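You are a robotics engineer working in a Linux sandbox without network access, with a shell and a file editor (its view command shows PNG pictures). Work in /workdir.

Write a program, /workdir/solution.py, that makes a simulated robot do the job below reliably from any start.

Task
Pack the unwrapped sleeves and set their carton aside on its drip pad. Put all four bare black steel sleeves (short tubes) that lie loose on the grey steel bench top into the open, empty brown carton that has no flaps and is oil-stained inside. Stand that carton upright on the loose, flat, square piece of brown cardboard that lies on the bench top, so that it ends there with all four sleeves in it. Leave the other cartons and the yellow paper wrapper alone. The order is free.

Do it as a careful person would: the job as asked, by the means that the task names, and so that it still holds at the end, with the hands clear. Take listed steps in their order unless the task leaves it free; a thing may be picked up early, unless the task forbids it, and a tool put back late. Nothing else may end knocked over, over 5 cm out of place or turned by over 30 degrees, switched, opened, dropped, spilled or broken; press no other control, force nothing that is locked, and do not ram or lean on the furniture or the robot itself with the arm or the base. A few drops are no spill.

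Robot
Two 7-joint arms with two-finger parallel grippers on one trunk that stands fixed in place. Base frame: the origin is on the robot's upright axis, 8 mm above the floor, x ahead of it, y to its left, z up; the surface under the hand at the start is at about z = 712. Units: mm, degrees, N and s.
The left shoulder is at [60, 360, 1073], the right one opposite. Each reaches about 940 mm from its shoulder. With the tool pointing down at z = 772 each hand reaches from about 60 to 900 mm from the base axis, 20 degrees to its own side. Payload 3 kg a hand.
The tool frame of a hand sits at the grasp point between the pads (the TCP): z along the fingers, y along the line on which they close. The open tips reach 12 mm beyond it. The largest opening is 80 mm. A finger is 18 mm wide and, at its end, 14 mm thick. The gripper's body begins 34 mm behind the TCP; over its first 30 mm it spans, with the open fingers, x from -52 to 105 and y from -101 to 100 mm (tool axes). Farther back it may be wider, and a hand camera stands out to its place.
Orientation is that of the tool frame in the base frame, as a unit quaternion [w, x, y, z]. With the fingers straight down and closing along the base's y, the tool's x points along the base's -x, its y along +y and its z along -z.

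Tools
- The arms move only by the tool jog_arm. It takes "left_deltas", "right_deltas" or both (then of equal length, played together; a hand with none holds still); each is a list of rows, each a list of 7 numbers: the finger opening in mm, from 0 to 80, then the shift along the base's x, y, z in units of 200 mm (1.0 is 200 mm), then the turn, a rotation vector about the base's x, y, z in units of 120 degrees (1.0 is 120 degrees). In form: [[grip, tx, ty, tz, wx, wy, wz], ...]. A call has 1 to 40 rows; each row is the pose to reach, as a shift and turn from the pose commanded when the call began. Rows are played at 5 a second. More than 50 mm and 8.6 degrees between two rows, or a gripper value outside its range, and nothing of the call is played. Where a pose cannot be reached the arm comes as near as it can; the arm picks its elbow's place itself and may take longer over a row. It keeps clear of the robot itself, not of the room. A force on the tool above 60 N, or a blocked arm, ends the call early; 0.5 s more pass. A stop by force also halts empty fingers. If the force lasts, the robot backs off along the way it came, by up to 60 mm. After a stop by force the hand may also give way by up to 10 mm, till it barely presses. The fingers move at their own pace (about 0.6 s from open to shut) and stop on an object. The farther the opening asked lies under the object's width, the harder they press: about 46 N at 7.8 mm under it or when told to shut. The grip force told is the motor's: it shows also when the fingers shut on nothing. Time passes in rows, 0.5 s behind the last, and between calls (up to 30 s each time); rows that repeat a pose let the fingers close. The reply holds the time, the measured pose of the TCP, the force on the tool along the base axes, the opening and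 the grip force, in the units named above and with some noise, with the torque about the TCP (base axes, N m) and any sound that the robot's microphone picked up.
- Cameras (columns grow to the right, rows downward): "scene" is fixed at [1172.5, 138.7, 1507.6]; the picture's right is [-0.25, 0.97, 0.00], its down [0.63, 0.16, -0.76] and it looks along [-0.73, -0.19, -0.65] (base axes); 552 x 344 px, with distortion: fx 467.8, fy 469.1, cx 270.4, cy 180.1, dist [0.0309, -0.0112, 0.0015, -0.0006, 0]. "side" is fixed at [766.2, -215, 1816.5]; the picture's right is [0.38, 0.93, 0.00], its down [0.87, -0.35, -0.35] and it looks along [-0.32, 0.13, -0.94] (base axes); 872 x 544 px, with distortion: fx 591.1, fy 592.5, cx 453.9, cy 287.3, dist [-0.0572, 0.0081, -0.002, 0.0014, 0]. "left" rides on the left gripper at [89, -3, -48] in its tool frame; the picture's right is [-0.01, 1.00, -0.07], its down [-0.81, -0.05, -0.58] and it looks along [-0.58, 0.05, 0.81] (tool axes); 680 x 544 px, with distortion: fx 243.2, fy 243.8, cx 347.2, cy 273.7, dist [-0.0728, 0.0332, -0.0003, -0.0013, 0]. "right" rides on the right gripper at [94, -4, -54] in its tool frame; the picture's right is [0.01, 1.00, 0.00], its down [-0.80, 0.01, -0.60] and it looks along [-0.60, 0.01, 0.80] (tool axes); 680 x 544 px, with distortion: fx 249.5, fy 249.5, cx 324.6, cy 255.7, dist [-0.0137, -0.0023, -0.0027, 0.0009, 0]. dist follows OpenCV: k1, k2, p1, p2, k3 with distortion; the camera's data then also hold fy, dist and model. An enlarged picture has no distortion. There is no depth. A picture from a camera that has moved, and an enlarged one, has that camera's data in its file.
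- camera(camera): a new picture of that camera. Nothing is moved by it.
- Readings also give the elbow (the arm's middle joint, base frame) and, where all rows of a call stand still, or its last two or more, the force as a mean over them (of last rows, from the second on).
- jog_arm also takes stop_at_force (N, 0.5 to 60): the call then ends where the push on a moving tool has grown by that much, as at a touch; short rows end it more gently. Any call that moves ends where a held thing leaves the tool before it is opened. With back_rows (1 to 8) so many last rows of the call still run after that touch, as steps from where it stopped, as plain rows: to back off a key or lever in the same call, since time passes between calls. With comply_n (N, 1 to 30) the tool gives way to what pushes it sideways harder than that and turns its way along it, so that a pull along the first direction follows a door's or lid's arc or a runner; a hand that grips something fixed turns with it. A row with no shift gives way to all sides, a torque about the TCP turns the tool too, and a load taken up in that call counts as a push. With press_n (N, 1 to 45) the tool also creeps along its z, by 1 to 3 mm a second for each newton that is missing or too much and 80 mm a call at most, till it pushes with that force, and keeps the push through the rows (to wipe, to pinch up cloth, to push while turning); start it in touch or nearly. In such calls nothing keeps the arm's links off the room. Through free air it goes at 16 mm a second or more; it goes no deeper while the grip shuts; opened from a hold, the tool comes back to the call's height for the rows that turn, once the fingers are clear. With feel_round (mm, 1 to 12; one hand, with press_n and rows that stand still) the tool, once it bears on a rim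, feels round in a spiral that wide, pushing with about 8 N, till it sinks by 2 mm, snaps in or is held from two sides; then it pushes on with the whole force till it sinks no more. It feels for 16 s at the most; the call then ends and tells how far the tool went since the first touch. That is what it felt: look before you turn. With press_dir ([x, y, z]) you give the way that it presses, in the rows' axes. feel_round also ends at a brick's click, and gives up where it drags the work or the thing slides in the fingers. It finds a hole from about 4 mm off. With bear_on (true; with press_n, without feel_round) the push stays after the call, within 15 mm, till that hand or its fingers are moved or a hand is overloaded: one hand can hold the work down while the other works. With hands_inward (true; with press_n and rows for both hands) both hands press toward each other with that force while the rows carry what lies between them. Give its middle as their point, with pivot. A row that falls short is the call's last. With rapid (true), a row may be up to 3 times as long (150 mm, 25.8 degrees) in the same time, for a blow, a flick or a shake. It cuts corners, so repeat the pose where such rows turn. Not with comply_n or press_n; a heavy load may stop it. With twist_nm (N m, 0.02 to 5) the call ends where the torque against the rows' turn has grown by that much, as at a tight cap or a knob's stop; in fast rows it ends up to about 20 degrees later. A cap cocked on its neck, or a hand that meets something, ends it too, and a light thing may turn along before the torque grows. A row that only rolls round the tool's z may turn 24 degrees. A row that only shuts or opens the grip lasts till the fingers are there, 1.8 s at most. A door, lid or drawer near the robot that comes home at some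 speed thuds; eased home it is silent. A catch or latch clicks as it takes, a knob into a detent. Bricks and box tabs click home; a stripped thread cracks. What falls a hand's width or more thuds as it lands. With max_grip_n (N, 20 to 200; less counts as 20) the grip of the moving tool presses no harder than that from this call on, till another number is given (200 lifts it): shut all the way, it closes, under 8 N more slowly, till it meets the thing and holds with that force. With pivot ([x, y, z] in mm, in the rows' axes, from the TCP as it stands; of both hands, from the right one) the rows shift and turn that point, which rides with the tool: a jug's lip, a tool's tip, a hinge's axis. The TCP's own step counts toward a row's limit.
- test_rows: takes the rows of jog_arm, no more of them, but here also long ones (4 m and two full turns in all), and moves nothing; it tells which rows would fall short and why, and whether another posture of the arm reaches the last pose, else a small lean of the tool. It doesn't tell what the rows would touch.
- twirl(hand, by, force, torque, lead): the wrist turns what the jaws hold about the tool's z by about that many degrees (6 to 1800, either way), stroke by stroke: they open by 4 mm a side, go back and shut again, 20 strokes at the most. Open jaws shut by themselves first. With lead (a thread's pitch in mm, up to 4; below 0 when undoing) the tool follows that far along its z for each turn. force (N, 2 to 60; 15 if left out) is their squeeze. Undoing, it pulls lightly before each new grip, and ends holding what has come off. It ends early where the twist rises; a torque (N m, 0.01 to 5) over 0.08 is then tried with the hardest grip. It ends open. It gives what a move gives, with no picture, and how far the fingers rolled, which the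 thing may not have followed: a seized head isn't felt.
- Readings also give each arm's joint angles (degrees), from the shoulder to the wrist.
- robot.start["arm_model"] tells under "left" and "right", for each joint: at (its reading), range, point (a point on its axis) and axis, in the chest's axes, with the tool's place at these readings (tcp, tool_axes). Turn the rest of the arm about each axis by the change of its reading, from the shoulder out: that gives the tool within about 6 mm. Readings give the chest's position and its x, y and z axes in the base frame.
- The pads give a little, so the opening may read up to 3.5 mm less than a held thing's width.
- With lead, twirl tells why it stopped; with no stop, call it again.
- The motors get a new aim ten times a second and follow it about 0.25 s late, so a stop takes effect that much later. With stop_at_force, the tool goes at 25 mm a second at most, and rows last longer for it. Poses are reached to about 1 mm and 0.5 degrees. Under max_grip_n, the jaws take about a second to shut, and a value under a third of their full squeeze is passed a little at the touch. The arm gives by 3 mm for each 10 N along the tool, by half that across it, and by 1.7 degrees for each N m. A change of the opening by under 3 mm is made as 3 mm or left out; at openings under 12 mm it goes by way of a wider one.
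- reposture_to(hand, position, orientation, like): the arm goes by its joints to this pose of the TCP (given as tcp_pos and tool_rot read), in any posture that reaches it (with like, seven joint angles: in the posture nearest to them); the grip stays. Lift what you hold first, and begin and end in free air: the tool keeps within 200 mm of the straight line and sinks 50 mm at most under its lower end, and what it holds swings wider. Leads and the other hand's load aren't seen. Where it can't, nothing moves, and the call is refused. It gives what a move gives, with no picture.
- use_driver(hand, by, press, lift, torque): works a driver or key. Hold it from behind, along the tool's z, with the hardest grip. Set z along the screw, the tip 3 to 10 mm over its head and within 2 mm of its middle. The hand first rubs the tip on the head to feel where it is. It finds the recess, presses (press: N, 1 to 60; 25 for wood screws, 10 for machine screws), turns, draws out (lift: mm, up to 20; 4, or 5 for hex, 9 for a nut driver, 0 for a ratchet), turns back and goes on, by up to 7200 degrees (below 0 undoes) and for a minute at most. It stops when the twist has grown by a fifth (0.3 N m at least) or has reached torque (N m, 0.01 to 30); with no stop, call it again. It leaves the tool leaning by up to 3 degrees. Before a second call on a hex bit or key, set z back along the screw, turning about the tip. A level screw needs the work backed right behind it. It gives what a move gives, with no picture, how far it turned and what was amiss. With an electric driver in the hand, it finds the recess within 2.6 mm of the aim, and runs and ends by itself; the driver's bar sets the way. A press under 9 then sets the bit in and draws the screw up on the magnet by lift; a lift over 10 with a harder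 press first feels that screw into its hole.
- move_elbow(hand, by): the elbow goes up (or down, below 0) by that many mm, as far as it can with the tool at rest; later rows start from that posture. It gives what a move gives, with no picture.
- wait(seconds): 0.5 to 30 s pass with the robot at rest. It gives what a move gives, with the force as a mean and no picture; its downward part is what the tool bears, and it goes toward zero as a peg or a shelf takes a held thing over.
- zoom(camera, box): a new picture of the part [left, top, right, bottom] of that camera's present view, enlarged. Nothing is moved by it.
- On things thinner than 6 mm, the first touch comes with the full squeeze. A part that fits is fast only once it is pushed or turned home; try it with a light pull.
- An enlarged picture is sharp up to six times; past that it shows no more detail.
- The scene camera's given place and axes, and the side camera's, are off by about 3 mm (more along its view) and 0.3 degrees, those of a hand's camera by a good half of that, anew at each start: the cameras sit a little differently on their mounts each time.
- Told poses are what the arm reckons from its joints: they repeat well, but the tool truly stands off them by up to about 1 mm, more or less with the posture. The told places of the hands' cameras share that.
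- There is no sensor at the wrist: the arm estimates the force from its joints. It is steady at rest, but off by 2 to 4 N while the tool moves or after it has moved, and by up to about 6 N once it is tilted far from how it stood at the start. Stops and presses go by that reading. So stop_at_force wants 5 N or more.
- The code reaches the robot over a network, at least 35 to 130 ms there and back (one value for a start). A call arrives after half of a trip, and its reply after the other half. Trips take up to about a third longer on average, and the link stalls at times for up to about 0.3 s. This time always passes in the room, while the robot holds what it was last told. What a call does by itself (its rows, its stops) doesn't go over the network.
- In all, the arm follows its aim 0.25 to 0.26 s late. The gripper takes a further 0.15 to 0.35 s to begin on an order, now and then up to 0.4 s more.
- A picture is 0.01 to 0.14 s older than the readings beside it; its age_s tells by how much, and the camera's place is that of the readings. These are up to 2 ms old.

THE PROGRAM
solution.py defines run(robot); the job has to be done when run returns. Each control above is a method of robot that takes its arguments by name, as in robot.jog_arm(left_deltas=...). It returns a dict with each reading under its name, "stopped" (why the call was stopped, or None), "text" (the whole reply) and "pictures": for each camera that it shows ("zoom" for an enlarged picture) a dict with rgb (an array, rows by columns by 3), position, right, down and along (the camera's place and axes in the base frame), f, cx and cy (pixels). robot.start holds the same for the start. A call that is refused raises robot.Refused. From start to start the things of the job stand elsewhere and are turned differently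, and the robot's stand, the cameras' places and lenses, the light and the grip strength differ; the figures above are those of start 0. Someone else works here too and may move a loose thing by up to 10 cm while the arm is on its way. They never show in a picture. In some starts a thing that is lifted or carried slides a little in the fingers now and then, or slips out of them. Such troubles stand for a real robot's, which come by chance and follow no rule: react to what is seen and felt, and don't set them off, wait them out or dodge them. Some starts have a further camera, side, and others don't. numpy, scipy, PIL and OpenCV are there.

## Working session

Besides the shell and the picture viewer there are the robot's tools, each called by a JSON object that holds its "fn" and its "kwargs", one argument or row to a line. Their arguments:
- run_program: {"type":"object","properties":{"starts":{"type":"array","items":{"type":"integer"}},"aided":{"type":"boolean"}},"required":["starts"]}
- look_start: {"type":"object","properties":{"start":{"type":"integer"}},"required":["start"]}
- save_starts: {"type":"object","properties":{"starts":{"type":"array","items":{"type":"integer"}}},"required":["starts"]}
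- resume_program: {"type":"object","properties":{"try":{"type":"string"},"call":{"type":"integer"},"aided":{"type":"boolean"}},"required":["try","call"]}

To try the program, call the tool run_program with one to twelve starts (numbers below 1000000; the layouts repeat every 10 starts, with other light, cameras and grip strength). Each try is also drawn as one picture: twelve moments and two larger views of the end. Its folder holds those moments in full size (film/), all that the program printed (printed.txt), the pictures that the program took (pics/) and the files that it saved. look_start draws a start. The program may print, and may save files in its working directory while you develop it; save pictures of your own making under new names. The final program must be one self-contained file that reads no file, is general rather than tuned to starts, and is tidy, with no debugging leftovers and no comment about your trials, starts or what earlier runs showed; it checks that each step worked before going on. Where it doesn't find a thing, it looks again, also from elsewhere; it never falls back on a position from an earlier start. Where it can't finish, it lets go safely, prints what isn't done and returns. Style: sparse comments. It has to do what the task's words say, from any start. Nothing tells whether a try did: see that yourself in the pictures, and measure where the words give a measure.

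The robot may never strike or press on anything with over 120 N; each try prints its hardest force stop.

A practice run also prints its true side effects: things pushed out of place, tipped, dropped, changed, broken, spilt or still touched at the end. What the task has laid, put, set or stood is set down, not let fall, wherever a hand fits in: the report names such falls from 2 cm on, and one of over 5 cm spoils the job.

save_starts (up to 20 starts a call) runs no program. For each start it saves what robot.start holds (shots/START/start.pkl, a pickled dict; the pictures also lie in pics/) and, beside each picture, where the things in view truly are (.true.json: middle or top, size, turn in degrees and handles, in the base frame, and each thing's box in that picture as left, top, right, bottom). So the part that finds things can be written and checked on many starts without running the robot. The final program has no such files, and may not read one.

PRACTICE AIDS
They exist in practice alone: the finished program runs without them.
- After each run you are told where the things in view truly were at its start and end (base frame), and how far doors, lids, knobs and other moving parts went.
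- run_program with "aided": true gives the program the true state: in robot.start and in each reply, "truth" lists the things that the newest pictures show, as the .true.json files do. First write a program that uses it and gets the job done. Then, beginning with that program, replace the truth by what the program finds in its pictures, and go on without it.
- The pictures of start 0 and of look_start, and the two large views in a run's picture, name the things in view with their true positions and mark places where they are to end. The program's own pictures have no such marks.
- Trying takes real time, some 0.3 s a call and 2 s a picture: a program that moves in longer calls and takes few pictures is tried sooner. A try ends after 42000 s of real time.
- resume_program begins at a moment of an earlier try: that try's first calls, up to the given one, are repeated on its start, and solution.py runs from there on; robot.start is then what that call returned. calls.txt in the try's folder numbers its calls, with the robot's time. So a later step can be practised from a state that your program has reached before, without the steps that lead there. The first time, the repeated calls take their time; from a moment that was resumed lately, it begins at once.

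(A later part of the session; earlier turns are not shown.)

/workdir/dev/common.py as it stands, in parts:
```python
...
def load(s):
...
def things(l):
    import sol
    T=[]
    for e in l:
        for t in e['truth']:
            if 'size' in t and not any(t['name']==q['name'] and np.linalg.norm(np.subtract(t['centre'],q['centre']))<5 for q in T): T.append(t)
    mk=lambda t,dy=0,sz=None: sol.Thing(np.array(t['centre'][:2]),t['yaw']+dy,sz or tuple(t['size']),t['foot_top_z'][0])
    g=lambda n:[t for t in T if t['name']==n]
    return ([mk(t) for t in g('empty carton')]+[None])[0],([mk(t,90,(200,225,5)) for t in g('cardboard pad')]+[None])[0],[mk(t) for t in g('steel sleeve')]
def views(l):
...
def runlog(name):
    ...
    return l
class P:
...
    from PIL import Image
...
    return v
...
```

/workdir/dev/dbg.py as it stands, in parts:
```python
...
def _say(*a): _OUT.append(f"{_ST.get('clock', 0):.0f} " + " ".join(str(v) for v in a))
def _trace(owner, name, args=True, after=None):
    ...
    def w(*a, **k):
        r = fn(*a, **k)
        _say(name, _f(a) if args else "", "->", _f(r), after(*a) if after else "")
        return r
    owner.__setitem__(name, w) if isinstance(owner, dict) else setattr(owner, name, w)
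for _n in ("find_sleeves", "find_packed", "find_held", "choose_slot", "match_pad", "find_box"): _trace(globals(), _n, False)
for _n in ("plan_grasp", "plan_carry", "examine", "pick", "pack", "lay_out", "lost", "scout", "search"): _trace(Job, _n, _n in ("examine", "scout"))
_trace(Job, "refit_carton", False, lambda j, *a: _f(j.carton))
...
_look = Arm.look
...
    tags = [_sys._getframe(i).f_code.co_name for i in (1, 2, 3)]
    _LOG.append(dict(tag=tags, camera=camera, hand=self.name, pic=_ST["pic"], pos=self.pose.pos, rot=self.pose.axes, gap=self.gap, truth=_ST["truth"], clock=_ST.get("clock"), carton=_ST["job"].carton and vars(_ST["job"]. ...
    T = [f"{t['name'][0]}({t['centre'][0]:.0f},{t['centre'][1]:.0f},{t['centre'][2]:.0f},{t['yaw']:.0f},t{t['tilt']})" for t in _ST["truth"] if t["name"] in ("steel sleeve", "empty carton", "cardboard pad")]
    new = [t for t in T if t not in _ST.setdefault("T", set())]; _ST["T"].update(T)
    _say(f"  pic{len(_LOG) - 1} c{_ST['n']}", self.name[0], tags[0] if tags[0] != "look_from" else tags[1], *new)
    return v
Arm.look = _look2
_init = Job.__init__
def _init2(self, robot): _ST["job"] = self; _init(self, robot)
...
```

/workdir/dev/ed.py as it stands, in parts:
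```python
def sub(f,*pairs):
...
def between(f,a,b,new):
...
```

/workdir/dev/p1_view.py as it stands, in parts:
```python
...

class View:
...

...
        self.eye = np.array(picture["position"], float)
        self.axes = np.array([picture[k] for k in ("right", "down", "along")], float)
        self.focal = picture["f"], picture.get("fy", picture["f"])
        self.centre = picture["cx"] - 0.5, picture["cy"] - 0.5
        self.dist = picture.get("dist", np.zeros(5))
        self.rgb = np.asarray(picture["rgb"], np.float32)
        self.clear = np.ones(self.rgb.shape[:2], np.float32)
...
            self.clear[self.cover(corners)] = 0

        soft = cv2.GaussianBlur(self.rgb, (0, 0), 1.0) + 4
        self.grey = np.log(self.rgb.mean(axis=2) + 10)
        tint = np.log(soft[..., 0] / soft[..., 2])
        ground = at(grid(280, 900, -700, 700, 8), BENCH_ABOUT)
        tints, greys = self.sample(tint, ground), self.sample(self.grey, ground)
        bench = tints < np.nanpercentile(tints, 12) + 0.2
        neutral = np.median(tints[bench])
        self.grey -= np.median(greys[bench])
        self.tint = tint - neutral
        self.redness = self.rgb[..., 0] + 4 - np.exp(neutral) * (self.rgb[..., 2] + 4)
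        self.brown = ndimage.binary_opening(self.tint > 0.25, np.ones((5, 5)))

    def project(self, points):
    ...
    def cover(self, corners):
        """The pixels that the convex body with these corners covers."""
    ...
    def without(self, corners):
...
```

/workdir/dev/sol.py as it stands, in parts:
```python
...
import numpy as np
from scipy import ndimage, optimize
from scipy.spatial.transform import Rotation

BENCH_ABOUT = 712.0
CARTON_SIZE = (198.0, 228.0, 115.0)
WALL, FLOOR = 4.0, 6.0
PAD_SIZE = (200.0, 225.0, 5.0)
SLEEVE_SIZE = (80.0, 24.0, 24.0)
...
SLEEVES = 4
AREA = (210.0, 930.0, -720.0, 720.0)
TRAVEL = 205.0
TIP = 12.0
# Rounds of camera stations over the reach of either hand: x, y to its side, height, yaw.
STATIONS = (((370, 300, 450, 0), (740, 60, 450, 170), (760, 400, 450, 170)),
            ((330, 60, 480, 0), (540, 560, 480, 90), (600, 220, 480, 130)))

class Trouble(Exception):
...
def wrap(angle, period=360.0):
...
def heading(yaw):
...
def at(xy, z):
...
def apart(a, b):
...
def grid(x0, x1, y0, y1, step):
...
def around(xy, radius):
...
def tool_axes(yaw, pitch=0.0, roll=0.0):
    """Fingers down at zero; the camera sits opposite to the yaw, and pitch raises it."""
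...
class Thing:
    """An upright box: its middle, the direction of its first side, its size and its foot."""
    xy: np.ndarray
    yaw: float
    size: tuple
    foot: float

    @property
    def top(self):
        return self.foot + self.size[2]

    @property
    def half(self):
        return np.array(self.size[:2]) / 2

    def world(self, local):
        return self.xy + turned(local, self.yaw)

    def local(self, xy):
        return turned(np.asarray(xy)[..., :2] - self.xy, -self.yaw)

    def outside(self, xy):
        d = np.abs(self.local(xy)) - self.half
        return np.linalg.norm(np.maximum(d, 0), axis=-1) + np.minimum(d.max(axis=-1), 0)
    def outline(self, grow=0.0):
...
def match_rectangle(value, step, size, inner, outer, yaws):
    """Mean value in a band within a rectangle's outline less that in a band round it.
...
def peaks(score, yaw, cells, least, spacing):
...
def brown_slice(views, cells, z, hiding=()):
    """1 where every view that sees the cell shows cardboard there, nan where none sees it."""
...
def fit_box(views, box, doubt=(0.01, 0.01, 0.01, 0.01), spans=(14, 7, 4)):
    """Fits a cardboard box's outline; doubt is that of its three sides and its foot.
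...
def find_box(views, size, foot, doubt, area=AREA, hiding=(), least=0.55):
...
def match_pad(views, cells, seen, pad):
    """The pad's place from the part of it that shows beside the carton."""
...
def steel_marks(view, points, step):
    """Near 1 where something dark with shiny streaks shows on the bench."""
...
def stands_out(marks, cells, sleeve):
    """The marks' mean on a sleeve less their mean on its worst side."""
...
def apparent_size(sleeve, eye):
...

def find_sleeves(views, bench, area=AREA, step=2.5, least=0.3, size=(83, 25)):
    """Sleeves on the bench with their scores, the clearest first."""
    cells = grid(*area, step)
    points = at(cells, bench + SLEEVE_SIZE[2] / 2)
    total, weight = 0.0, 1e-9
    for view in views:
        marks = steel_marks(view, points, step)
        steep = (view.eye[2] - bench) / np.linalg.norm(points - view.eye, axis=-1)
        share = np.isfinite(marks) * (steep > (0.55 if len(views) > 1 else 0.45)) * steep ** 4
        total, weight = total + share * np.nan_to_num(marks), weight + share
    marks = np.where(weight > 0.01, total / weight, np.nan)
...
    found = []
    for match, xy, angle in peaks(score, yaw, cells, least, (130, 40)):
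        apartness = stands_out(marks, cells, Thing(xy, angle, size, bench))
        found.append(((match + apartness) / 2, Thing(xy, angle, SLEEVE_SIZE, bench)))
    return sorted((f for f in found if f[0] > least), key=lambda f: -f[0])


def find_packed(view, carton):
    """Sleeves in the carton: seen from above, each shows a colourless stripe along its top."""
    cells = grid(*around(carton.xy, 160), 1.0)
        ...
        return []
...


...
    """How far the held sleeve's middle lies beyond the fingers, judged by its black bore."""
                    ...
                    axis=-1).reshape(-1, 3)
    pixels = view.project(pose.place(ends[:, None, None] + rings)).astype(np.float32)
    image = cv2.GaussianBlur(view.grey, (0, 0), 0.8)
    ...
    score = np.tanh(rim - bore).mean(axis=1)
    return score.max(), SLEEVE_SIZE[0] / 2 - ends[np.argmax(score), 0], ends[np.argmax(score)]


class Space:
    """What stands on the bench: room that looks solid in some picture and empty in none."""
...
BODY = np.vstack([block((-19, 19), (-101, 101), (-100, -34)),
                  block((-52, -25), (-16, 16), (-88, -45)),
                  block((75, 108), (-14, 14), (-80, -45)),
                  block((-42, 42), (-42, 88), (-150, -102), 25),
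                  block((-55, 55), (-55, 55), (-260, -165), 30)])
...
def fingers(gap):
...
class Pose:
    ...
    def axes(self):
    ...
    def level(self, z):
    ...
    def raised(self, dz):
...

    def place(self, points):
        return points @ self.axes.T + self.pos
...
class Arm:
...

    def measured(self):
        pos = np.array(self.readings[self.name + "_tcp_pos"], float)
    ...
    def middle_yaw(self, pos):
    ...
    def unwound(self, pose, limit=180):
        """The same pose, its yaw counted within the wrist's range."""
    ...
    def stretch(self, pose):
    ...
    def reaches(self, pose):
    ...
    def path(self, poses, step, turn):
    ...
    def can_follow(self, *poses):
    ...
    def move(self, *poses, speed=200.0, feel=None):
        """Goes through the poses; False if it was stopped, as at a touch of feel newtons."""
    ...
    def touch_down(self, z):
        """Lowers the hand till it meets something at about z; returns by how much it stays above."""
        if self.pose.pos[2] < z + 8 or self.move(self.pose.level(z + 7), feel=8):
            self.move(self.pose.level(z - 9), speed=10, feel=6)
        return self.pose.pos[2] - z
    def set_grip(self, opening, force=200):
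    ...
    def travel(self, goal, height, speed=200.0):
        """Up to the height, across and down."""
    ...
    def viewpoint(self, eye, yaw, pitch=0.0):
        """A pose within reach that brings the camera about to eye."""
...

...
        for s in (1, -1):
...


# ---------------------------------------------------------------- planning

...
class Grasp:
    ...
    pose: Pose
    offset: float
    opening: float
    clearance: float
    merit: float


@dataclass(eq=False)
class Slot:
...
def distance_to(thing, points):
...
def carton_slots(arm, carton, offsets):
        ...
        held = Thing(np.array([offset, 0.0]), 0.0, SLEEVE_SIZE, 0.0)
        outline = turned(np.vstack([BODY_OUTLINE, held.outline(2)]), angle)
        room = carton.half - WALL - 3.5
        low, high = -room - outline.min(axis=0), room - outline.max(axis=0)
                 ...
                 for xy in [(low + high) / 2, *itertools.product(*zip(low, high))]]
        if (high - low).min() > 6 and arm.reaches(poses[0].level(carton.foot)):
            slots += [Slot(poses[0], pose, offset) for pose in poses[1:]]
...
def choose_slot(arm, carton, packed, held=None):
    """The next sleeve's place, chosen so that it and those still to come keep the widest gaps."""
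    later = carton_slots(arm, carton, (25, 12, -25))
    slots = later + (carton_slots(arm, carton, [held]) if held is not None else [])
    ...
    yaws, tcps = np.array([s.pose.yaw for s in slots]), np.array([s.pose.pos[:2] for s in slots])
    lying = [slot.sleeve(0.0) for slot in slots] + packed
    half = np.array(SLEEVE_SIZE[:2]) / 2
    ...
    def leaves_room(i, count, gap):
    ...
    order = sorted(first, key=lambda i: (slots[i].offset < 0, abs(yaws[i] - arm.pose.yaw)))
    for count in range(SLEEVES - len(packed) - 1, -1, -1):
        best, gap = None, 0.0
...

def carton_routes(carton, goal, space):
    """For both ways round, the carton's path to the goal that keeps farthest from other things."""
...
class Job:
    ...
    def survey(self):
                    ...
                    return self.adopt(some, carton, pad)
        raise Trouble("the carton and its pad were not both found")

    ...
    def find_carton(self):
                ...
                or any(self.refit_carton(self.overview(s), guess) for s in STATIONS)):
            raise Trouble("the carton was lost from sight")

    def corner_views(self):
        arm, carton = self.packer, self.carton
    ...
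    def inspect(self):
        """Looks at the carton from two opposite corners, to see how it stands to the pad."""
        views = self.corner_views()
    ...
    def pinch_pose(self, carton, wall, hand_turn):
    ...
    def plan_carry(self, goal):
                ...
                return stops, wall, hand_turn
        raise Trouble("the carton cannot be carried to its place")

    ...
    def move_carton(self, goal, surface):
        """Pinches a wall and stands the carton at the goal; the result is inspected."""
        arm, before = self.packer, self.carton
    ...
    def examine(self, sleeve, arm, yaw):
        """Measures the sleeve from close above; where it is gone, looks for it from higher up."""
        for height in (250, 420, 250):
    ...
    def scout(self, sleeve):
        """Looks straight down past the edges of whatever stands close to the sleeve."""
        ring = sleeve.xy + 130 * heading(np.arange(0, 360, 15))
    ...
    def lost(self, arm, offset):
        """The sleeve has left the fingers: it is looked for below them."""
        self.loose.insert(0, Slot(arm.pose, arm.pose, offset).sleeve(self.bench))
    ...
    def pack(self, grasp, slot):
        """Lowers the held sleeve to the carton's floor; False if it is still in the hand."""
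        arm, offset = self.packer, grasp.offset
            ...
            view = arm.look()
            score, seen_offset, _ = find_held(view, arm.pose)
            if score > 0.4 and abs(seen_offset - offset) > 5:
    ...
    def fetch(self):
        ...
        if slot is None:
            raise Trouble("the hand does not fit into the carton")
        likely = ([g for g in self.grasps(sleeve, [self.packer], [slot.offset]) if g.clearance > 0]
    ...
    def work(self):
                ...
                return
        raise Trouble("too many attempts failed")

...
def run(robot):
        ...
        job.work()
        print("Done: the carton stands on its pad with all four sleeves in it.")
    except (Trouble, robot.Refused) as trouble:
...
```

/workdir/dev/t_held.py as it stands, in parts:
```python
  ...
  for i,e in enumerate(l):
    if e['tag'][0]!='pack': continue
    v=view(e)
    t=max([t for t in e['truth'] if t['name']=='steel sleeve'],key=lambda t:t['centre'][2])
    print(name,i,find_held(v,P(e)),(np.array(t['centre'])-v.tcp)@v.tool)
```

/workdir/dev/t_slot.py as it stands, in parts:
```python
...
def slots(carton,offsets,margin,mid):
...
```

```bash
cd /workdir/dev; python - <<'EOF'
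from ed import *
between('p1_view.py','class View:','        soft = ','''class View:
    """A picture, with the given convex bodies masked out."""

    def __init__(self, picture, hidden):
        self.eye = np.array(picture["position"], float)
        self.axes = np.array([picture[k] for k in ("right", "down", "along")], float)
        self.focal = picture["f"], picture.get("fy", picture["f"])
        self.centre = picture["cx"] - 0.5, picture["cy"] - 0.5
        self.dist = picture.get("dist", np.zeros(5))
        self.rgb = np.asarray(picture["rgb"], np.float32)
        self.clear = np.ones(self.rgb.shape[:2], np.float32)
        for corners in hidden:
            self.clear[self.cover(corners)] = 0

''')
between('p4_arm.py','    def look(self):',None,'''    def look(self, camera=None):
        """A picture from this hand's camera, or from a fixed one, with the hand masked out."""
        parts = [((-60, 110), (-110, 110), (-330, -25)) if camera else ((0, 24), (-105, 105), (-50, -30))]
        for s in (1, -1):
            inner = s * (self.gap / 2 - 3)
            parts += [((-12, 12), (inner, inner + s * 20), (-14, 15)),
                      ((-14, 14), (inner, inner + s * 33), (-40, -9))]
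        picture = self.robot.camera(camera=camera or self.name)["pictures"][camera or self.name]
        return View(picture, [self.pose.place(np.array(list(itertools.product(*p)))) for p in parts])


''')
sub('p3_sleeve.py',("def find_held(view):","def find_held(view, pose):"),("view.project((ends[:, None, None] + rings) @ view.tool.T + view.tcp)","view.project(pose.place(ends[:, None, None] + rings))"))
sub('p6_job.py',("find_held(view)","find_held(view, arm.pose)"))
between('common.py','def view(e):',None,'''class P:
    def __init__(s,e): s.pos=e['pos']; s.axes=e['rot']
    def place(s,p): return p@s.axes.T+s.pos
def view(e,pic=None):
    import sol,types
    from PIL import Image
    p=pic or dict(e['pic'])
    if 'rgb' not in p: p['rgb']=np.array(Image.open(e['file']).convert('RGB'))
    cam=e.get('camera')
    a=types.SimpleNamespace(gap=e['gap'],pose=P(e),name='x',robot=types.SimpleNamespace(camera=lambda camera:{'pictures':{camera:p}}))
    v=sol.Arm.look(a,cam); v.tcp=e['pos']; v.tool=e['rot']
    return v
def views(l): return [view(e) for e in l]
''')
sub('dbg.py',("def _look2(self):\n    v = _look(self)","def _look2(self, camera=None):\n    v = _look(self, camera)"),("dict(tag=tags,","dict(tag=tags, camera=camera,"))
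sub('t_held.py',("find_held(v)","find_held(v,P(e))"))
EOF
sh mk.sh
cat > t_scene.py <<'EOF'
from common import *
from sol import *
for s in range(20):
    d,th=load(s)
    t=[t for t in th if t['name']=='empty carton'][0]
    C=Thing(np.array(t['centre'][:2]),t['yaw'],(196,226,114),t['foot_top_z'][0])
    v=View(d['pictures']['scene'],[])
    f=fit_box([v],C,(.01,.01,.01,2)); g=find_box([v],C.size,C.foot,(.01,.01,.01,2),around(C.xy,300))
    sh=[fit_box([v],replace(C,xy=C.world(heading(a)*40)),(.01,.01,.01,2)) for a in (0,90,180,270)]
    print(s,v.eye.round(),f and (f.xy-C.xy).round(),g and (g.xy-C.xy).round(),[x and round(apart(x.xy,C.xy)) for x in sh])
EOF
python t_scene.py
cat > t_size.py <<'EOF'
from common import *
from sol import *
for s in range(31,40):
    l=runlog(f'007_start{s}')
    E=[e for e in l if 'corner_views' in e['tag']][-2:]
    C=Thing(**E[0]['carton']); 
    f=fit_box(views(E),replace(C,size=(196,226,115)),(4,4,3,0.01))
    t=[t for t in E[0]['truth'] if t['name']=='empty carton'][0]
    print(s,np.array(C.size),np.array(f.size),f.xy-t['centre'][:2],round(C.foot,1),t['foot_top_z'],t['size'])
EOF
python t_size.py
```

```text
0 [1172.  139. 1508.] [-4. -1.] [-4. -1.] [None, None, None, None]
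1 [1521. -202. 1897.] [11.  5.] [11.  5.] [None, None, None, 12]
2 [ 724. -569. 1740.] [ 2. -0.] [ 2. -0.] [None, 2, None, 2]
3 [1013.  298. 1663.] [5. 2.] [5. 2.] [None, 6, None, 6]
4 [ 479. -876. 1442.] [1. 2.] [1. 2.] [2, None, 3, None]
5 [1209.  259. 1586.] [2. 4.] None [None, 5, None, None]
6 [ 992. -723. 1511.] [-0. -1.] [-0. -1.] [1, None, 1, None]
7 [ 162.  770. 1432.] [-1. -1.] None [None, None, 1, 1]
8 [ 618.  796. 1479.] [-0. -1.] None [None, 1, None, 1]
9 [1538. -510. 1666.] [ 8. -0.] [ 8. -0.] [8, None, 8, None]
10 [ 827.  654. 1419.] [-4.  3.] None [None, None, None, 5]
11 [1004. -490. 1720.] [-4.  4.] [-4.  4.] [6, None, 6, None]
12 [1094.  492. 1458.] [6. 4.] None [None, None, None, None]
13 [1251. -131. 1463.] [-4.  2.] [-4.  2.] [None, 4, None, 4]
14 [1071.  178. 1697.] [-3. -7.] [-3. -7.] [None, 7, None, 7]
15 [  668. -1149.  1771.] [1. 3.] [1. 3.] [None, 3, None, None]
16 [ 752. -711. 1676.] [4. 7.] [4. 7.] [7, None, 8, None]
17 [1212.   -8. 1553.] [ 2. -2.] [ 2. -2.] [3, None, 3, None]
18 [1058. -300. 1802.] [-0.  4.] [-0.  4.] [None, 4, 4, None]
19 [1146.   19. 1662.] [-8. -1.] [-8. -1.] [None, None, 8, None]
31 [196.22 224.95 114.46] [198.43 225.39 110.82] [ 0.21 -1.28] 730.7 [732.0, 847.0] [198.0, 228.0, 115.0]
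32 [198.18 226.08 110.75] [199.73 229.35 111.28] [-0.38 -1.53] 726.2 [726.0, 841.0] [198.0, 228.0, 115.0]
33 [196.66 222.92 113.55] [196.63 224.05 114.58] [-0.24  1.08] 725.3 [725.0, 840.0] [198.0, 228.0, 115.0]
34 [197.2  225.8  114.99] [198.73 228.47 109.31] [1.02 0.11] 723.6 [720.0, 835.0] [198.0, 228.0, 115.0]
35 [197.93 224.75 110.53] [200.36 227.51 108.05] [ 0.26 -1.87] 716.0 [715.0, 830.0] [198.0, 228.0, 115.0]
36 [195.32 225.93 113.  ] [200.22 227.33 109.88] [0.77 0.35] 730.1 [728.0, 843.0] [198.0, 228.0, 115.0]
37 [194.63 224.97 116.48] [196.12 225.83 114.22] [0.21 0.58] 718.4 [720.0, 835.0] [198.0, 228.0, 115.0]
38 [192.65 226.07 115.51] [198.51 225.94 112.4 ] [-0.34  1.31] 719.9 [717.0, 832.0] [198.0, 228.0, 115.0]
39 [195.02 223.72 112.79] [196.55 225.04 112.26] [0.1  2.61] 733.0 [734.0, 849.0] [198.0, 228.0, 115.0]
```

```bash
cd /workdir/dev; cp p6_job.py old_p6.txt; python - <<'EOF'
from ed import *
sub('p0_head.py',("from scipy import ndimage, optimize\n","from scipy import ndimage, optimize\nfrom scipy.spatial import ConvexHull\n"),
("""    def world(self, local):""","""    @property
    def standing(self):
        return self.size[2] > self.size[0]

    def world(self, local):"""))
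sub('p1_view.py',("""        bench = tints <""","""        if np.isfinite(tints).sum() < 100:
            tints, greys = tint, self.grey
        bench = tints <"""))
between('p3_sleeve.py','def find_sleeves','def find_packed','''def joint_marks(views, cells, z, step):
    points = at(cells, z)
    total, weight = 0.0, 1e-9
    for view in views:
        marks = steel_marks(view, points, step)
        steep = (view.eye[2] - z) / np.linalg.norm(points - view.eye, axis=-1)
        share = np.isfinite(marks) * (steep > (0.54 if len(views) > 2 else 0.42)) * steep ** 4
        total, weight = total + share * np.nan_to_num(marks), weight + share
    return np.where(weight > 0.01, total / weight, np.nan)


def find_lying(views, bench, area=AREA, step=2.5, least=0.3, size=(83, 25)):
    """Sleeves that lie on the bench, each with its score."""
    cells = grid(*area, step)
    marks = joint_marks(views, cells, bench + SLEEVE_SIZE[2] / 2, step)
    score, yaw = match_rectangle(marks, step, size, (-9, 0), (0, 12), np.arange(0, 180, 2 * step))
    for match, xy, angle in peaks(score, yaw, cells, least, (130, 40)):
        match = (match + stands_out(marks, cells, Thing(xy, angle, size, bench))) / 2
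        if match > least:
            yield match, Thing(xy, angle, SLEEVE_SIZE, bench)


def find_standing(views, bench, area=AREA, step=2.5, least=0.4):
    """Sleeves that stand on end, each with its score; this takes views from several sides."""
    cells = grid(*area, step)
    marks = np.minimum(*(joint_marks(views, cells, bench + h * SLEEVE_SIZE[0], step) for h in (0.15, 0.85)))
    score, yaw = match_rectangle(marks, step, (22, 22), (-12, -2), (5, 15), [0.0])
    for match, xy, _ in peaks(score, yaw, cells, least, (60, 60)):
        yield 0.75 * match, Thing(xy, 0.0, SLEEVE_SIZE[::-1], bench)


''')
sub('p3_sleeve.py',("""    return score.max(), SLEEVE_SIZE[0] / 2 - ends[np.argmax(score), 0], ends[np.argmax(score)]
""","""    return SLEEVE_SIZE[0] / 2 - ends[np.argmax(score), 0] if score.max() > 0.55 else None
"""))
sub('p5_plan.py',("""    clearance: float
    merit: float
""","""    clearance: float = 0.0
    merit: float = 0.0
    tip_over: float = 0.0
"""),
("""    offset: float

    def sleeve(self, floor):
        xy = self.pose.pos[:2] + self.offset * heading(self.pose.yaw)
        return Thing(xy, self.pose.yaw, SLEEVE_SIZE, floor)
""","""    offset: float


def sleeve_at(pose, offset, floor):
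    return Thing(pose.pos[:2] + offset * heading(pose.yaw), pose.yaw, SLEEVE_SIZE, floor)
"""),
("held.outline(2)","held.outline(1)"),("carton.half - WALL - 3.5","carton.half - WALL - 2"),("(high - low).min() > 6","(high - low).min() > 9"),
("(25, 12, -25)","(25, 18, 12, -25)"),("[slot.sleeve(0.0) for slot in slots]","[sleeve_at(slot.pose, slot.offset, 0.0) for slot in slots]"))
between('p5_plan.py','    for count in range(SLEEVES - len(packed) - 1','def carton_routes','''    best, gap = slots[max(first, key=lambda i: room[i])], -12.0
    for i in order:
        handicap = 2.0 * (held is None and slots[i].offset < 0)
        while leaves_room(i, max(SLEEVES - len(packed) - 1, 0), gap + handicap):
            best, gap = slots[i], gap + 1
    return best


''')
sub('p4_arm.py',("self.pose.level(z - 9)","self.pose.level(z - 14)"),
("""    def measured(self):""","""    @property
    def holds_sleeve(self):
        return self.grip == 0 and 0.7 < self.gap / SLEEVE_SIZE[1] < 1.3

    @property
    def holds_wall(self):
        return self.grip == 0 and 1.5 < self.gap < 9

    def measured(self):"""))
sub('dbg.py',('("find_sleeves", "find_packed"','("find_lying", "find_standing", "find_packed"'),
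("        r = fn(*a, **k)\n","        r = fn(*a, **k)\n        if name in ('find_lying', 'find_standing'): r = list(r)\n"),
('"scout", "search")','"scout", "search", "rake", "carton_shifted", "examine_standing", "make_room", "correct_bench")'),('_n in ("examine", "scout")','_n in ("examine", "scout", "examine_standing", "correct_bench")'))
EOF
cat > p6_job.py <<'EOF'
# ---------------------------------------------------------------- the job

class Job:
    def __init__(self, robot):
        readings = dict(robot.start)
        self.arms = [Arm(robot, name, readings) for name in ("left", "right")]
        self.bench = BENCH_ABOUT
        self.carton = self.pad = self.space = self.packer = self.middle = self.grasp = None
        self.loose, self.packed, self.dismissed, self.on_bench = [], [], [], []
        self.inspected = self.bench_felt = self.false_alarm = False

    @property
    def travel_height(self):
        return self.bench + TRAVEL

    @property
    def wanted(self):
        """The likeliest of the loose sleeves, as many as are still to be packed."""
        return self.loose[:SLEEVES - len(self.packed)]

    def park(self, arm):
        rest = Pose(np.array([380.0, 470.0 * arm.side, self.bench + 380]), 0.0)
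        if np.linalg.norm(arm.pose.pos - rest.pos) > 30:
            arm.travel(rest, self.travel_height)

    def go(self, arm, pose, speed=200.0):
        for other in self.arms:
            if other is not arm:
                self.park(other)
        return arm.travel(pose, self.travel_height, speed)

    def look_from(self, arm, xy, height, yaw, pitch=0.0):
        if arm.grip > 0:
            arm.grip = 80.0
        self.go(arm, arm.viewpoint(at(xy, self.bench + height), yaw, pitch))
        return arm.look()

    def nearest_arm(self, xy):
        return min(self.arms, key=lambda arm: abs(apart(xy, arm.shoulder) - 480))

    def carve(self, views):
        for view in views:
            self.space.carve(view, self.carton, self.pad)

    def open_place(self, arms, keep_off):
        """The most open place on the bench that the arms reach; keep_off pairs things with leeway."""
        cells = grid(*AREA, 15).reshape(-1, 2)
        beyond_known = (at(cells, 1.0) @ ConvexHull(self.on_bench).equations.T).max(axis=1)
        room = [self.space.clearance(at(cells, self.bench + 50)), 70 - beyond_known]
        room += [850 - np.linalg.norm(cells - arm.shoulder[:2], axis=1) for arm in arms]
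        room += [thing.outside(cells) + leeway for thing, leeway in keep_off]
        merit = np.minimum(np.min(room, axis=0), 165) - 0.1 * np.linalg.norm(cells - self.middle, axis=1)
        return cells[np.argmax(merit)]

    # ---- finding things

    def overview(self, stations):
        return [self.look_from(arm, (x, y * arm.side), height, -yaw * arm.side, 15)
                for arm in self.arms for x, y, height, yaw in stations]

    def survey(self):
        views = []
        for stations in STATIONS:
            newest = self.overview(stations)
            for some in (views + newest, newest) if views else (newest,):
                carton = find_box(some, CARTON_SIZE, BENCH_ABOUT, (3, 3, 2, 20))
                pad = carton and find_box(some, PAD_SIZE, carton.foot, (4, 4, 0.01, 4), hiding=[carton])
                if pad:
                    return self.adopt(some, carton, pad)
            views = newest
        raise Trouble("the carton and its pad were not both found")

    def adopt(self, views, carton, pad):
        self.bench = (carton.foot + pad.foot) / 2
        self.carton, self.pad = replace(carton, foot=self.bench), replace(pad, foot=self.bench)
        self.packer = min(self.arms, key=lambda arm: apart(pad.xy, arm.shoulder))
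        self.middle = carton.xy
        self.on_bench = [*carton.outline(), *pad.outline()]
        self.space = Space(self.bench)
        self.note_sleeves(views)

    def correct_bench(self, by):
        self.bench += by
        self.carton.foot += by
        self.pad.foot += by
        self.bench_felt = True

    def note_sleeves(self, views):
        def misses(sleeve):
            return sum(apart(sleeve.xy, s.xy) < 25 and s.size == sleeve.size for s in self.dismissed)

        self.carve(views)
        found = [*find_lying(views, self.bench), *find_standing(views, self.bench)]
        found.sort(key=lambda f: (misses(f[1]), -f[0]))
        self.loose = [sleeve for _, sleeve in found if self.plausible(sleeve) and misses(sleeve) < 2]

    def plausible(self, sleeve):
        return (self.carton.outside(sleeve.xy) > 0 and sleeve.xy[0] > AREA[0] + 40
                and self.space.clearance(at([sleeve.xy], self.bench + 24))[0] > -25)

    def search(self):
        self.note_sleeves(self.overview(sum(STATIONS, ())))
        self.look_inside()
        if len(self.packed) < SLEEVES and not self.loose:
            raise Trouble("no further sleeve was found that could be taken")

    def refit_carton(self, views, guess):
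        carton = (fit_box(views, guess, PLACE_ONLY)
                  or find_box(views, guess.size, guess.foot, PLACE_ONLY, around(guess.xy, 330)))
        if carton:
            self.carton = replace(guess, xy=carton.xy, yaw=guess.yaw + wrap(carton.yaw - guess.yaw, 180))
        return bool(carton)

    def find_carton(self):
        guess = self.carton
        view = self.look_from(self.packer, guess.xy - (60, 0), 480, 0, 20)
        if not (self.refit_carton([view], guess)
                or any(self.refit_carton(self.overview(s), guess) for s in STATIONS)):
            raise Trouble("the carton was lost from sight")

    def corner_views(self):
        arm, carton = self.packer, self.carton
        corners = carton.outline(60)
        pair = min((corners[::2], corners[1::2]), key=lambda p: max(apart(c, arm.shoulder) for c in p))
        return [self.look_from(arm, xy, 350, np.degrees(np.arctan2(*(carton.xy - xy)[::-1])))
                for xy in pair]

    def inspect(self):
        """Looks at the carton from two opposite corners, to see how it stands to the pad."""
        views = self.corner_views()
        if not self.refit_carton(views, self.carton):
            self.find_carton()
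            views = self.corner_views()
        self.track_pad(views)
        self.carton.foot = self.pad.top if self.pad.outside(self.carton.xy) < 0 else self.bench
        self.carve(views)
        self.inspected = True

    def track_pad(self, views):
        """Keeps the pad's place unless bench shows there, or cardboard shows beside it."""
        cells = grid(*around(self.pad.xy, 300), 4)
        seen = brown_slice(views, cells, self.pad.top, [self.carton])
        outside = self.pad.outside(cells)
        bare = np.sum((seen < 0.5) & (outside < -6))
        strays = np.sum((seen > 0.5) & (outside > 8) & (outside < 24))
        if bare + strays >= 25:
            self.pad = match_pad([v.without(self.carton.corners(3)) for v in views], cells, seen, self.pad)

    def look_inside(self):
        arm = self.packer
        for _ in range(3):
            before, yaw = self.carton, arm.pose.yaw
            view = self.look_from(arm, before.xy - 40 * heading(yaw), 340, yaw, 20)
            if not self.refit_carton([view], before):
                self.find_carton()
            elif apart(before.xy, self.carton.xy) < 20:
                self.packed = find_packed(view, self.carton)
                return

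    @property
    def seated(self):
        slack = 20 if self.packed else 12
        return (apart(self.carton.xy, self.pad.xy) < slack
                and abs(wrap(self.carton.yaw - self.pad.yaw, 180)) < slack / 2)

    # ---- the carton

    def plan_carry(self, goal):
        arm, carton, plans = self.packer, self.carton, []
        for cost, stops in carton_routes(carton, goal, self.space):
            for wall, hand_turn in itertools.product((0, 90, 180, 270), (90, -90)):
                start = pinch_pose(carton, wall, hand_turn)
                hand_turn += arm.unwound(start).yaw - start.yaw
                poses = [pinch_pose(box, wall, hand_turn) for box in carton_way(carton, stops)]
                if all(arm.reaches(pose) and pose.pos[0] > AREA[0] + 60 for pose in poses):
                    free = min(self.space.clearance(pose.place(BODY)).min() for pose in poses[::2])
                    plans.append((cost + 40 * max(25 - free, 0) + 120 * (wall % 180 > 0),
                                  stops, wall, hand_turn, poses))
        for _, stops, wall, hand_turn, poses in sorted(plans, key=lambda plan: plan[0]):
            if arm.can_follow(poses[0].level(self.travel_height), *poses[::4], poses[-1]):
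                return stops, wall, hand_turn
        raise Trouble("the carton cannot be carried to its place")

    def carton_shifted(self):
        """Whether the fixed camera shows the pinched carton displaced along the pinched wall."""
        carton, view = self.carton, self.packer.look("scene")
        guesses = (replace(carton, xy=carton.xy + shift * heading(self.packer.pose.yaw))
                   for shift in (0, 35, -35, 70, -70, 100, -100))
        fit = next(filter(None, (fit_box([view], guess, PLACE_ONLY) for guess in guesses)), carton)
        return apart(fit.xy, carton.xy) > 22

    def move_carton(self, goal, surface):
        """Pinches a wall and stands the carton at the goal; the result is inspected."""
        arm, before = self.packer, self.carton
        stops, wall, hand_turn = self.plan_carry(goal)
        arm.grip = 50.0
        self.go(arm, pinch_pose(before, wall, hand_turn).raised(135))
        if not self.refit_carton([arm.look()], before) or apart(before.xy, self.carton.xy) > 12:
            return self.inspect()
        stops[0, :2] = self.carton.xy
        stops[3:, 2] += before.yaw - self.carton.yaw
        way = carton_way(self.carton, stops)
        poses = [pinch_pose(box, wall, hand_turn) for box in way]
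        arm.grip = 30.0
        if arm.move(poses[0].raised(50)) and arm.move(poses[0], feel=8):
            arm.set_grip(0.0, 45 if self.packed else 30)
        shifted = arm.holds_wall and not self.false_alarm and self.carton_shifted()
        if arm.holds_wall and not shifted:
            self.carry_carton(way, poses, surface)
        arm.set_grip(30.0)
        arm.move(arm.pose.raised(60), speed=80)
        self.inspect()
        self.false_alarm = shifted and apart(self.carton.xy, way[0].xy) < 12

    def carry_carton(self, way, poses, surface):
        arm, foot = self.packer, self.carton.foot
        hurdles = [s.size[2] for s in self.wanted if any(box.outside(s.outline()).min() < 20 for box in way)]
        lift = self.bench + max(hurdles, default=10) + 20 - foot
        arrived = (arm.move(poses[0].raised(lift), speed=50) and arm.holds_wall
                   and arm.move(*[pose.raised(lift) for pose in poses], speed=125))
        surface = surface if arrived else self.bench
        if arm.holds_wall:
            arm.touch_down(poses[0].pos[2] - foot + surface)
        nearest = np.argmin([apart(p.pos, arm.pose.pos) + abs(p.yaw - arm.pose.yaw) for p in poses])
        self.carton = replace(way[nearest], foot=surface)

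    # ---- the sleeves: seeing and planning

    def sighted(self, view, sleeve, radius):
        """The lying sleeve as this picture shows it, if it is within radius of where it was."""
        others = [s for s in self.wanted if s is not sleeve]
        found = find_lying([view], self.bench, around(sleeve.xy, radius + 80), 1.0, 0.4,
                           apparent_size(sleeve, view.eye))
        found = [s for score, s in found
                 if apart(s.xy, sleeve.xy) < (radius if score > 0.58 else min(radius, 25))
                 and self.plausible(s) and all(apart(s.xy, other.xy) > 15 for other in others)]
        return min(found, key=lambda s: apart(s.xy, sleeve.xy), default=None)

    def examine(self, sleeve, slot):
        """Measures the sleeve from close above; where it is gone, looks for it from higher up."""
        likely = ([g for g in self.grasps(sleeve, [self.packer], [(slot.offset, 0)]) if g.clearance > 0]
                  or self.grasps(sleeve, self.arms, [(0, 0)]))
        arm, yaw = (likely[0].arm, likely[0].pose.yaw) if likely else (self.nearest_arm(sleeve.xy), 0.0)
        height = 250
        for _ in range(4):
            view = self.look_from(arm, sleeve.xy - 0.22 * height * heading(yaw), height, yaw, 8)
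            seen = self.sighted(view, sleeve, 140)
            if seen:
                settled = apart(seen.xy, sleeve.xy) < 20 and height < 300
                sleeve.xy, sleeve.yaw, height = seen.xy, seen.yaw, 250
                if settled:
                    self.carve([view])
                    return True
            elif height < 300:
                height = 420
            else:
                break
        return False

    def look_around(self, sleeve, angles, height):
        arm = self.nearest_arm(sleeve.xy)
        views = [self.look_from(arm, sleeve.xy + 170 * heading(a), height, a + 180, 10) for a in angles]
        self.carve(views)
        return views

    def examine_standing(self, sleeve):
        views = self.look_around(sleeve, (135, 225), 320)
        for _, seen in find_standing(views, self.bench, around(sleeve.xy, 130), 1.0, 0.55):
            sleeve.xy = seen.xy
            return True
        return False

    def scout(self, sleeve):
        """Looks straight down past the edges of whatever stands close to the sleeve."""
        ring = sleeve.xy + 130 * heading(np.arange(0, 360, 15))
        free = self.space.clearance(at(ring, self.bench + 90))
        if free.min() < 5:
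            self.look_around(sleeve, 15 * np.argmin(free) + np.array([-45, 45]), 400)

    def clearance(self, pose, opening, sleeve=None):
        body = pose.place(BODY)
        points = np.vstack([body, pose.place(fingers(opening))])
        others = [4 * distance_to(s, points).min() for s in self.wanted
                  if s is not sleeve and apart(s.xy, pose.pos) < 200]
        return min(self.space.clearance(points).min(), distance_to(self.carton, points).min(),
                   3 * (body[:, 2].min() - self.bench), *others)

    def rated(self, sleeve, arms, choices):
        """Grasps from choices of pose, offset, opening and drawback; the best first."""
        found = []
        for pose, offset, opening, drawback in choices:
            able = [(arm, arm.unwound(pose)) for arm in arms if arm.reaches(arm.unwound(pose))]
            free = self.clearance(pose, opening, sleeve) if able else 0.0
            for arm, pose in able:
                effort = abs(pose.yaw - arm.pose.yaw) / 200 + abs(arm.stretch(pose) - 450) / 200
                found.append(Grasp(arm, pose, offset, opening, free, min(free, 24) - drawback - effort))
        return sorted(found, key=lambda grasp: -grasp.merit)

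    def grasps(self, sleeve, arms, holds, pitches=(0,)):
        """Ways to take a lying sleeve; a hold is an offset and a skew, which the jaws undo as they shut."""
        choices = []
        for flip, (offset, skew), pitch, play in itertools.product((0, 180), holds, pitches, (26, 12)):
            cos, sin = heading(abs(skew))
            opening = (SLEEVE_SIZE[1] + 18 * sin) / cos + play
            yaw = sleeve.yaw + flip
            pose = Pose(at(sleeve.xy - offset * heading(yaw), 0.0), yaw + skew, pitch)
            pose = pose.level(self.bench - pose.place(fingers(opening))[:, 2].min())
            drawback = 0.08 * abs(offset) + 0.08 * abs(pitch) + 0.25 * abs(skew) - 0.1 * play
            choices.append((pose, offset, opening, drawback))
        return self.rated(sleeve, arms, choices)

    def feasible(self, grasps, least):
        for grasp in [g for g in grasps if g.clearance > least][:12]:
            if grasp.arm.can_follow(grasp.pose.level(self.travel_height), grasp.pose):
                return grasp
        return None

    def plan_grasp(self, sleeve, slot):
        """A grasp that suits the slot, or else one that serves to lay the sleeve out in the open."""
        if sleeve.standing:
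            poses = [Pose(at(sleeve.xy, sleeve.top - 20), yaw, -32) for yaw in range(0, 360, 15)]
            grasp = self.feasible(self.rated(sleeve, self.arms, [(p, -20, 60, 0) for p in poses]), 4)
            return grasp and replace(grasp, tip_over=74)
        grasp = self.feasible(self.grasps(sleeve, [self.packer], [(slot.offset, 0)]), 18)
        if grasp:
            return replace(grasp, suits=True)
        grasp = self.feasible(self.grasps(sleeve, self.arms, [(0, 0), (12, 0), (-12, 0)]), 22)
        if grasp:
            return grasp
        self.scout(sleeve)
        holds = {(a * offset, b * skew) for a in (1, 0, -1) for b in (1, -1)
                 for offset, skew in ((25, 0), (16, 16), (6, 30))}
        return self.feasible(self.grasps(sleeve, self.arms, sorted(holds), (0, -12, 20, 34, 46)), 3)

    # ---- the sleeves: handling

    def rake(self, sleeve):
        """Rolls the sleeve away from what hems it in, with the tips of the leaning fingers."""
        choices = []
        for turn, pitch in itertools.product((90, -90), (0, -15, -30)):
            yaw = sleeve.yaw + turn
            edge = at(sleeve.xy + 17 * heading(yaw), self.bench + 8 - pitch / 5)
            pose = Pose(edge - tool_axes(yaw, pitch) @ (9, 0, TIP), yaw, pitch)
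            if (apart(pose.advanced(-RAKE).pos, self.middle) < apart(pose.pos, self.middle) + 20
                    and self.clearance(pose.advanced(-RAKE), 20, sleeve) > 10):
                choices.append((pose, 0, 20, -0.1 * pitch))
        push = self.feasible(self.rated(sleeve, self.arms, choices), -4)
        if push is None:
            return False
        arm, pose = push.arm, push.pose
        arm.grip = push.opening
        pushed = (self.go(arm, pose.level(self.travel_height)) and arm.move(pose, feel=8)
                  and arm.move(pose.advanced(-RAKE), feel=12))
        arm.move(arm.pose.advanced(3 * pushed), arm.pose.level(self.travel_height), speed=100)
        return pushed

    def make_room(self, sleeve):
        """Takes the carton away from the sleeve, or the sleeve away from other things."""
        if self.carton.outside(sleeve.xy) > 115:
            return not sleeve.standing and self.rake(sleeve)
        keep_off = [(s, -110 if s is sleeve else -10) for s in self.wanted] + [(self.pad, 15)]
        self.move_carton(replace(self.carton, xy=self.open_place([self.packer], keep_off)), self.bench)
        self.look_inside()
        return True

    def pick(self, sleeve, grasp):
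        arm, pose = grasp.arm, grasp.pose
        arm.grip = max(grasp.opening, 60.0)
        ready = (self.go(arm, pose.level(self.travel_height))
                 and arm.move(pose.raised(75), speed=120, feel=10 if grasp.clearance < 25 else None))
        if ready and sleeve.standing:
            ready = arm.move(pose, feel=8)
        elif ready:
            seen = self.sighted(arm.look(), sleeve, 10)
            ready = seen and abs(wrap(seen.yaw - sleeve.yaw, 180)) < 12 and self.straddle(grasp)
        if ready:
            arm.set_grip(0.0)
            if arm.holds_sleeve:
                self.loose.remove(sleeve)
                self.grasp = grasp
                return True
            arm.set_grip(grasp.opening)
        arm.move(arm.pose.level(max(self.travel_height, arm.pose.pos[2])))
        return False

    def straddle(self, grasp):
        """Brings the open fingers down to the bench; False if they land on something else."""
        arm = grasp.arm
        arm.grip = grasp.opening
        high = arm.touch_down(grasp.pose.pos[2])
        if not -12 < high < (7 if self.bench_felt else 10):
            return False
        if not self.bench_felt and not grasp.pose.pitch and self.pad.outside(arm.pose.pos) > 50:
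            self.correct_bench(high + 1)
        return arm.move(arm.pose.raised(1.5))

    def carry(self, arm, goal):
        """Takes the held sleeve to the goal, low over the bench wherever the way is free."""
        way = [pose.level(self.bench + 70) for pose in [arm.pose] + arm.path([goal], 30, 7.5)]
        blocked = [self.clearance(pose, 24) < 30 or self.carton.outside(pose.pos) < 150 for pose in way]
        blocked = np.flatnonzero(ndimage.binary_dilation(blocked))
        if len(blocked):
            first, last = blocked[[0, -1]]
            way = [way[0], way[first], *(way[i].level(self.travel_height) for i in (first, last)),
                   *way[last:-1][:1]]
        else:
            way = way[:1]
        return arm.move(*way, goal, speed=150) and arm.holds_sleeve

    def lost(self):
        """The sleeve has left the fingers: it is looked for below them."""
        arm = self.grasp.arm
        self.loose.insert(0, sleeve_at(arm.pose, self.grasp.offset, self.bench))
        arm.move(arm.pose.level(max(self.travel_height, arm.pose.pos[2])), speed=100)
        arm.set_grip(80.0)
        if self.carton.outside(arm.pose.pos) < 80:
            count = len(self.packed)
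            self.look_inside()
            if len(self.packed) > count:
                self.loose.pop(0)

    def lay_out(self):
        """Lays the held sleeve down in the open, where either hand can take it any way round."""
        grasp, arm = self.grasp, self.grasp.arm
        keep_off = [(self.carton, 0), (self.pad, 30)] + [(s, 90) for s in self.wanted]
        spot = self.open_place(self.arms, keep_off)
        pitch = grasp.pose.pitch + grasp.tip_over
        z = self.bench - Pose(np.zeros(3), 0, pitch).place(fingers(24))[:, 2].min()
        poses = [arm.unwound(Pose(at(spot - grasp.offset * heading(yaw), z), yaw, pitch))
                 for yaw in arm.pose.yaw + np.arange(0, 360, 15)]
        poses.sort(key=lambda p: abs(p.yaw - arm.pose.yaw) + 1.2 * abs(p.yaw - arm.middle_yaw(p.pos))
                   - 20 * min(self.clearance(p, 40), 25))
        above = arm.pose.level(self.travel_height)
        pose = next((p for p in poses if arm.reaches(p)
                     and arm.can_follow(above, p.level(self.travel_height), p)), grasp.pose)
        if self.carry(arm, pose.level(self.bench + 70)):
            arm.touch_down(pose.pos[2])
        elif arm.holds_sleeve:
            arm.touch_down(z)
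        if not arm.holds_sleeve:
            return self.lost()
        arm.set_grip(40.0)
        self.loose.insert(0, sleeve_at(arm.pose, grasp.offset, self.bench))
        arm.move(arm.pose.raised(40), speed=80)

    def aim(self, slot):
        """From above the carton, sees how the sleeve is held and chooses its place."""
        arm, before = self.packer, self.carton
        view = arm.look()
        offset = find_held(view, arm.pose)
        if offset is not None:
            self.grasp.offset = offset
        view = view.without(sleeve_at(arm.pose, self.grasp.offset, arm.pose.pos[2] - 17).corners(5))
        if not self.refit_carton([view], before):
            self.find_carton()
        if apart(before.xy, self.carton.xy) > 6 or slot is None:
            self.look_inside()
        return choose_slot(arm, self.carton, self.packed, self.grasp.offset)

    def pack(self, slot):
        """Lowers the held sleeve to the carton's floor; False if it is still in the hand."""
        arm = self.packer
        self.inspected = False
        self.carry(arm, slot.entry.raised(100))
        for attempt in range(3):
            slot = arm.holds_sleeve and self.aim(None if attempt else slot)
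            if not slot:
                break
            floor = self.carton.foot + FLOOR
            inside = slot.entry.level(floor + 52)
            done = (self.go(arm, slot.entry.raised(90), 150) and arm.move(inside, feel=8)
                    and arm.move(slot.pose.level(floor + 48), feel=8)
                    and arm.touch_down(floor + TIP + 1.5) < (32 if attempt else 14) and arm.holds_sleeve)
            if done:
                arm.set_grip(30.0)
            if arm.pose.pos[2] < inside.pos[2]:
                arm.move(arm.pose.level(inside.pos[2]), inside, speed=60)
            arm.move(arm.pose.level(self.travel_height), speed=120)
            if done:
                self.look_inside()
                return True
        if arm.holds_sleeve:
            return False
        self.lost()
        return True

    def fetch(self, sleeve):
        slot = choose_slot(self.packer, self.carton, self.packed)
        if slot is None:
            raise Trouble("the hand does not fit into the carton")
        first_seen = replace(sleeve)
        if self.examine_standing(sleeve) if sleeve.standing else self.examine(sleeve, slot):
            grasp = self.plan_grasp(sleeve, slot)
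            if (grasp is None or grasp.merit < 8) and self.make_room(sleeve):
                return
            if grasp and self.pick(sleeve, grasp):
                self.on_bench.append(sleeve.xy)
                if not (grasp.suits and self.pack(slot)):
                    self.lay_out()
                return
            sleeve.tries += 1
            if grasp and sleeve.tries < 3:
                return
        self.loose.remove(sleeve)
        self.dismissed.append(first_seen)

    # ---- the whole

    def work(self):
        self.survey()
        for _ in range(50):
            by_the_pad = [s for s in self.wanted if self.pad.outside(s.xy) < 115 < self.carton.outside(s.xy)]
            if not self.seated and not by_the_pad:
                self.move_carton(self.pad, self.pad.top)
                if self.packed:
                    self.look_inside()
            elif self.wanted:
                self.fetch(min(by_the_pad or self.wanted, key=lambda s: apart(s.xy, self.middle)))
            elif len(self.packed) < SLEEVES:
                self.search()
            elif not self.inspected:
                self.inspect()
            else:
                return
        raise Trouble("too many attempts failed")

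    def withdraw(self):
        for arm in self.arms:
            if arm.holds_sleeve and self.grasp:
                self.lay_out()
            elif arm.holds_wall:
                arm.touch_down(pinch_pose(replace(self.carton, foot=self.bench), 0, 0).pos[2])
                arm.set_grip(30.0)
        for arm in self.arms:
            self.park(arm)


def run(robot):
    job = Job(robot)
    try:
        job.work()
        print("Done: the carton stands on its pad with all four sleeves in it.")
    except Exception as trouble:
        where = "on" if job.pad and job.seated else "not on"
        print(f"Not done: {trouble}. The carton is {where} its pad "
              f"and holds {len(job.packed)} of {SLEEVES} sleeves.")
    try:
        job.withdraw()
    except robot.Refused as refusal:
        print(f"The hands could not be withdrawn: {refusal}")
EOF
python - <<'EOF'
from ed import *
sub('p0_head.py',("TIP = 12.0\n","TIP = 12.0\nRAKE = 85.0\nPLACE_ONLY = (0.01, 0.01, 0.01, 2.0)\n"),("    foot: float\n","    foot: float\n    tries: int = 0\n"))
sub('p5_plan.py',("    tip_over: float = 0.0\n","    suits: bool = False\n    tip_over: float = 0.0\n"),
("def carton_routes(",'''def pinch_pose(carton, wall, hand_turn):
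    xy = carton.world(heading(wall) * (carton.half - WALL / 2))
    return Pose(at(xy, carton.top - 24), carton.yaw + wall + hand_turn)


def carton_way(carton, stops):
    way = [stops[0]]
    for a, b in zip(stops, stops[1:]):
        steps = int(np.ceil((apart(a, b) + 3 * abs(a[2] - b[2])) / 22))
        way += list(np.linspace(a, b, steps + 1)[1:])
    return [replace(carton, xy=stop[:2], yaw=carton.yaw + stop[2]) for stop in way]


def carton_routes('''))
sub('p4_arm.py',("    def place(self, points):","""    def advanced(self, distance):
        return replace(self, pos=self.pos + at(distance * heading(self.yaw), 0))

    def place(self, points):"""))
sub('dbg.py',("_init = Job.__init__","""_work = Job.work
def _work2(self):
    try: _work(self)
    except Exception:
        import traceback; _say("!!", traceback.format_exc()); raise
Job.work = _work2
_init = Job.__init__"""))
sub('t_held.py',("!='pack'","not in ('pack','aim')"))
sub('t_pk.py',("!='pack'","!='xx'"))
EOF
sh mk.sh; python -m pyflakes sol.py 2>&1 | head
cat > t_st.py <<'EOF'
from common import *
from sol import *
import sys,glob,time
for d in sorted(sum((glob.glob('/workdir/runs/'+p) for p in sys.argv[1:]),[])):
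    name=d.split('/')[-1]; l=runlog(name); V=views(l[:6]); b=l[7]['bench']
    print(name,[(round(s,2),*t.xy.round().astype(int).tolist()) for s,t in [(float(a),b_) for a,b_ in find_standing(V,b,least=0.3)]][:4])
EOF
python t_st.py '007*'
```

```text
python3.13: No module named pyflakes
007_start31 [(0.41, 570, 420), (0.4, 335, 655), (0.37, 328, 690), (0.36, 438, 342)]
007_start32 [(0.39, 338, 640), (0.37, 645, 365), (0.37, 688, 380), (0.36, 570, 295)]
007_start33 [(0.53, 405, 310), (0.47, 360, 300), (0.34, 822, 12), (0.34, 648, 658)]
007_start34 [(0.52, 318, 302), (0.49, 315, 255), (0.41, 822, -58), (0.38, 812, 110)]
007_start35 [(0.43, 395, -168), (0.37, 235, -705), (0.36, 682, 62), (0.35, 870, -102)]
007_start36 [(0.44, 882, -78), (0.43, 308, 645), (0.41, 420, 192), (0.41, 300, 682)]
007_start37 [(0.44, 375, 380), (0.42, 378, 195), (0.42, 380, 335), (0.4, 850, -55)]
007_start38 [(0.47, 348, 672), (0.46, 422, 282), (0.41, 468, 290), (0.35, 350, 642)]
007_start39 [(0.42, 460, 315), (0.42, 418, 305), (0.4, 390, 645), (0.38, 255, -598)]
```

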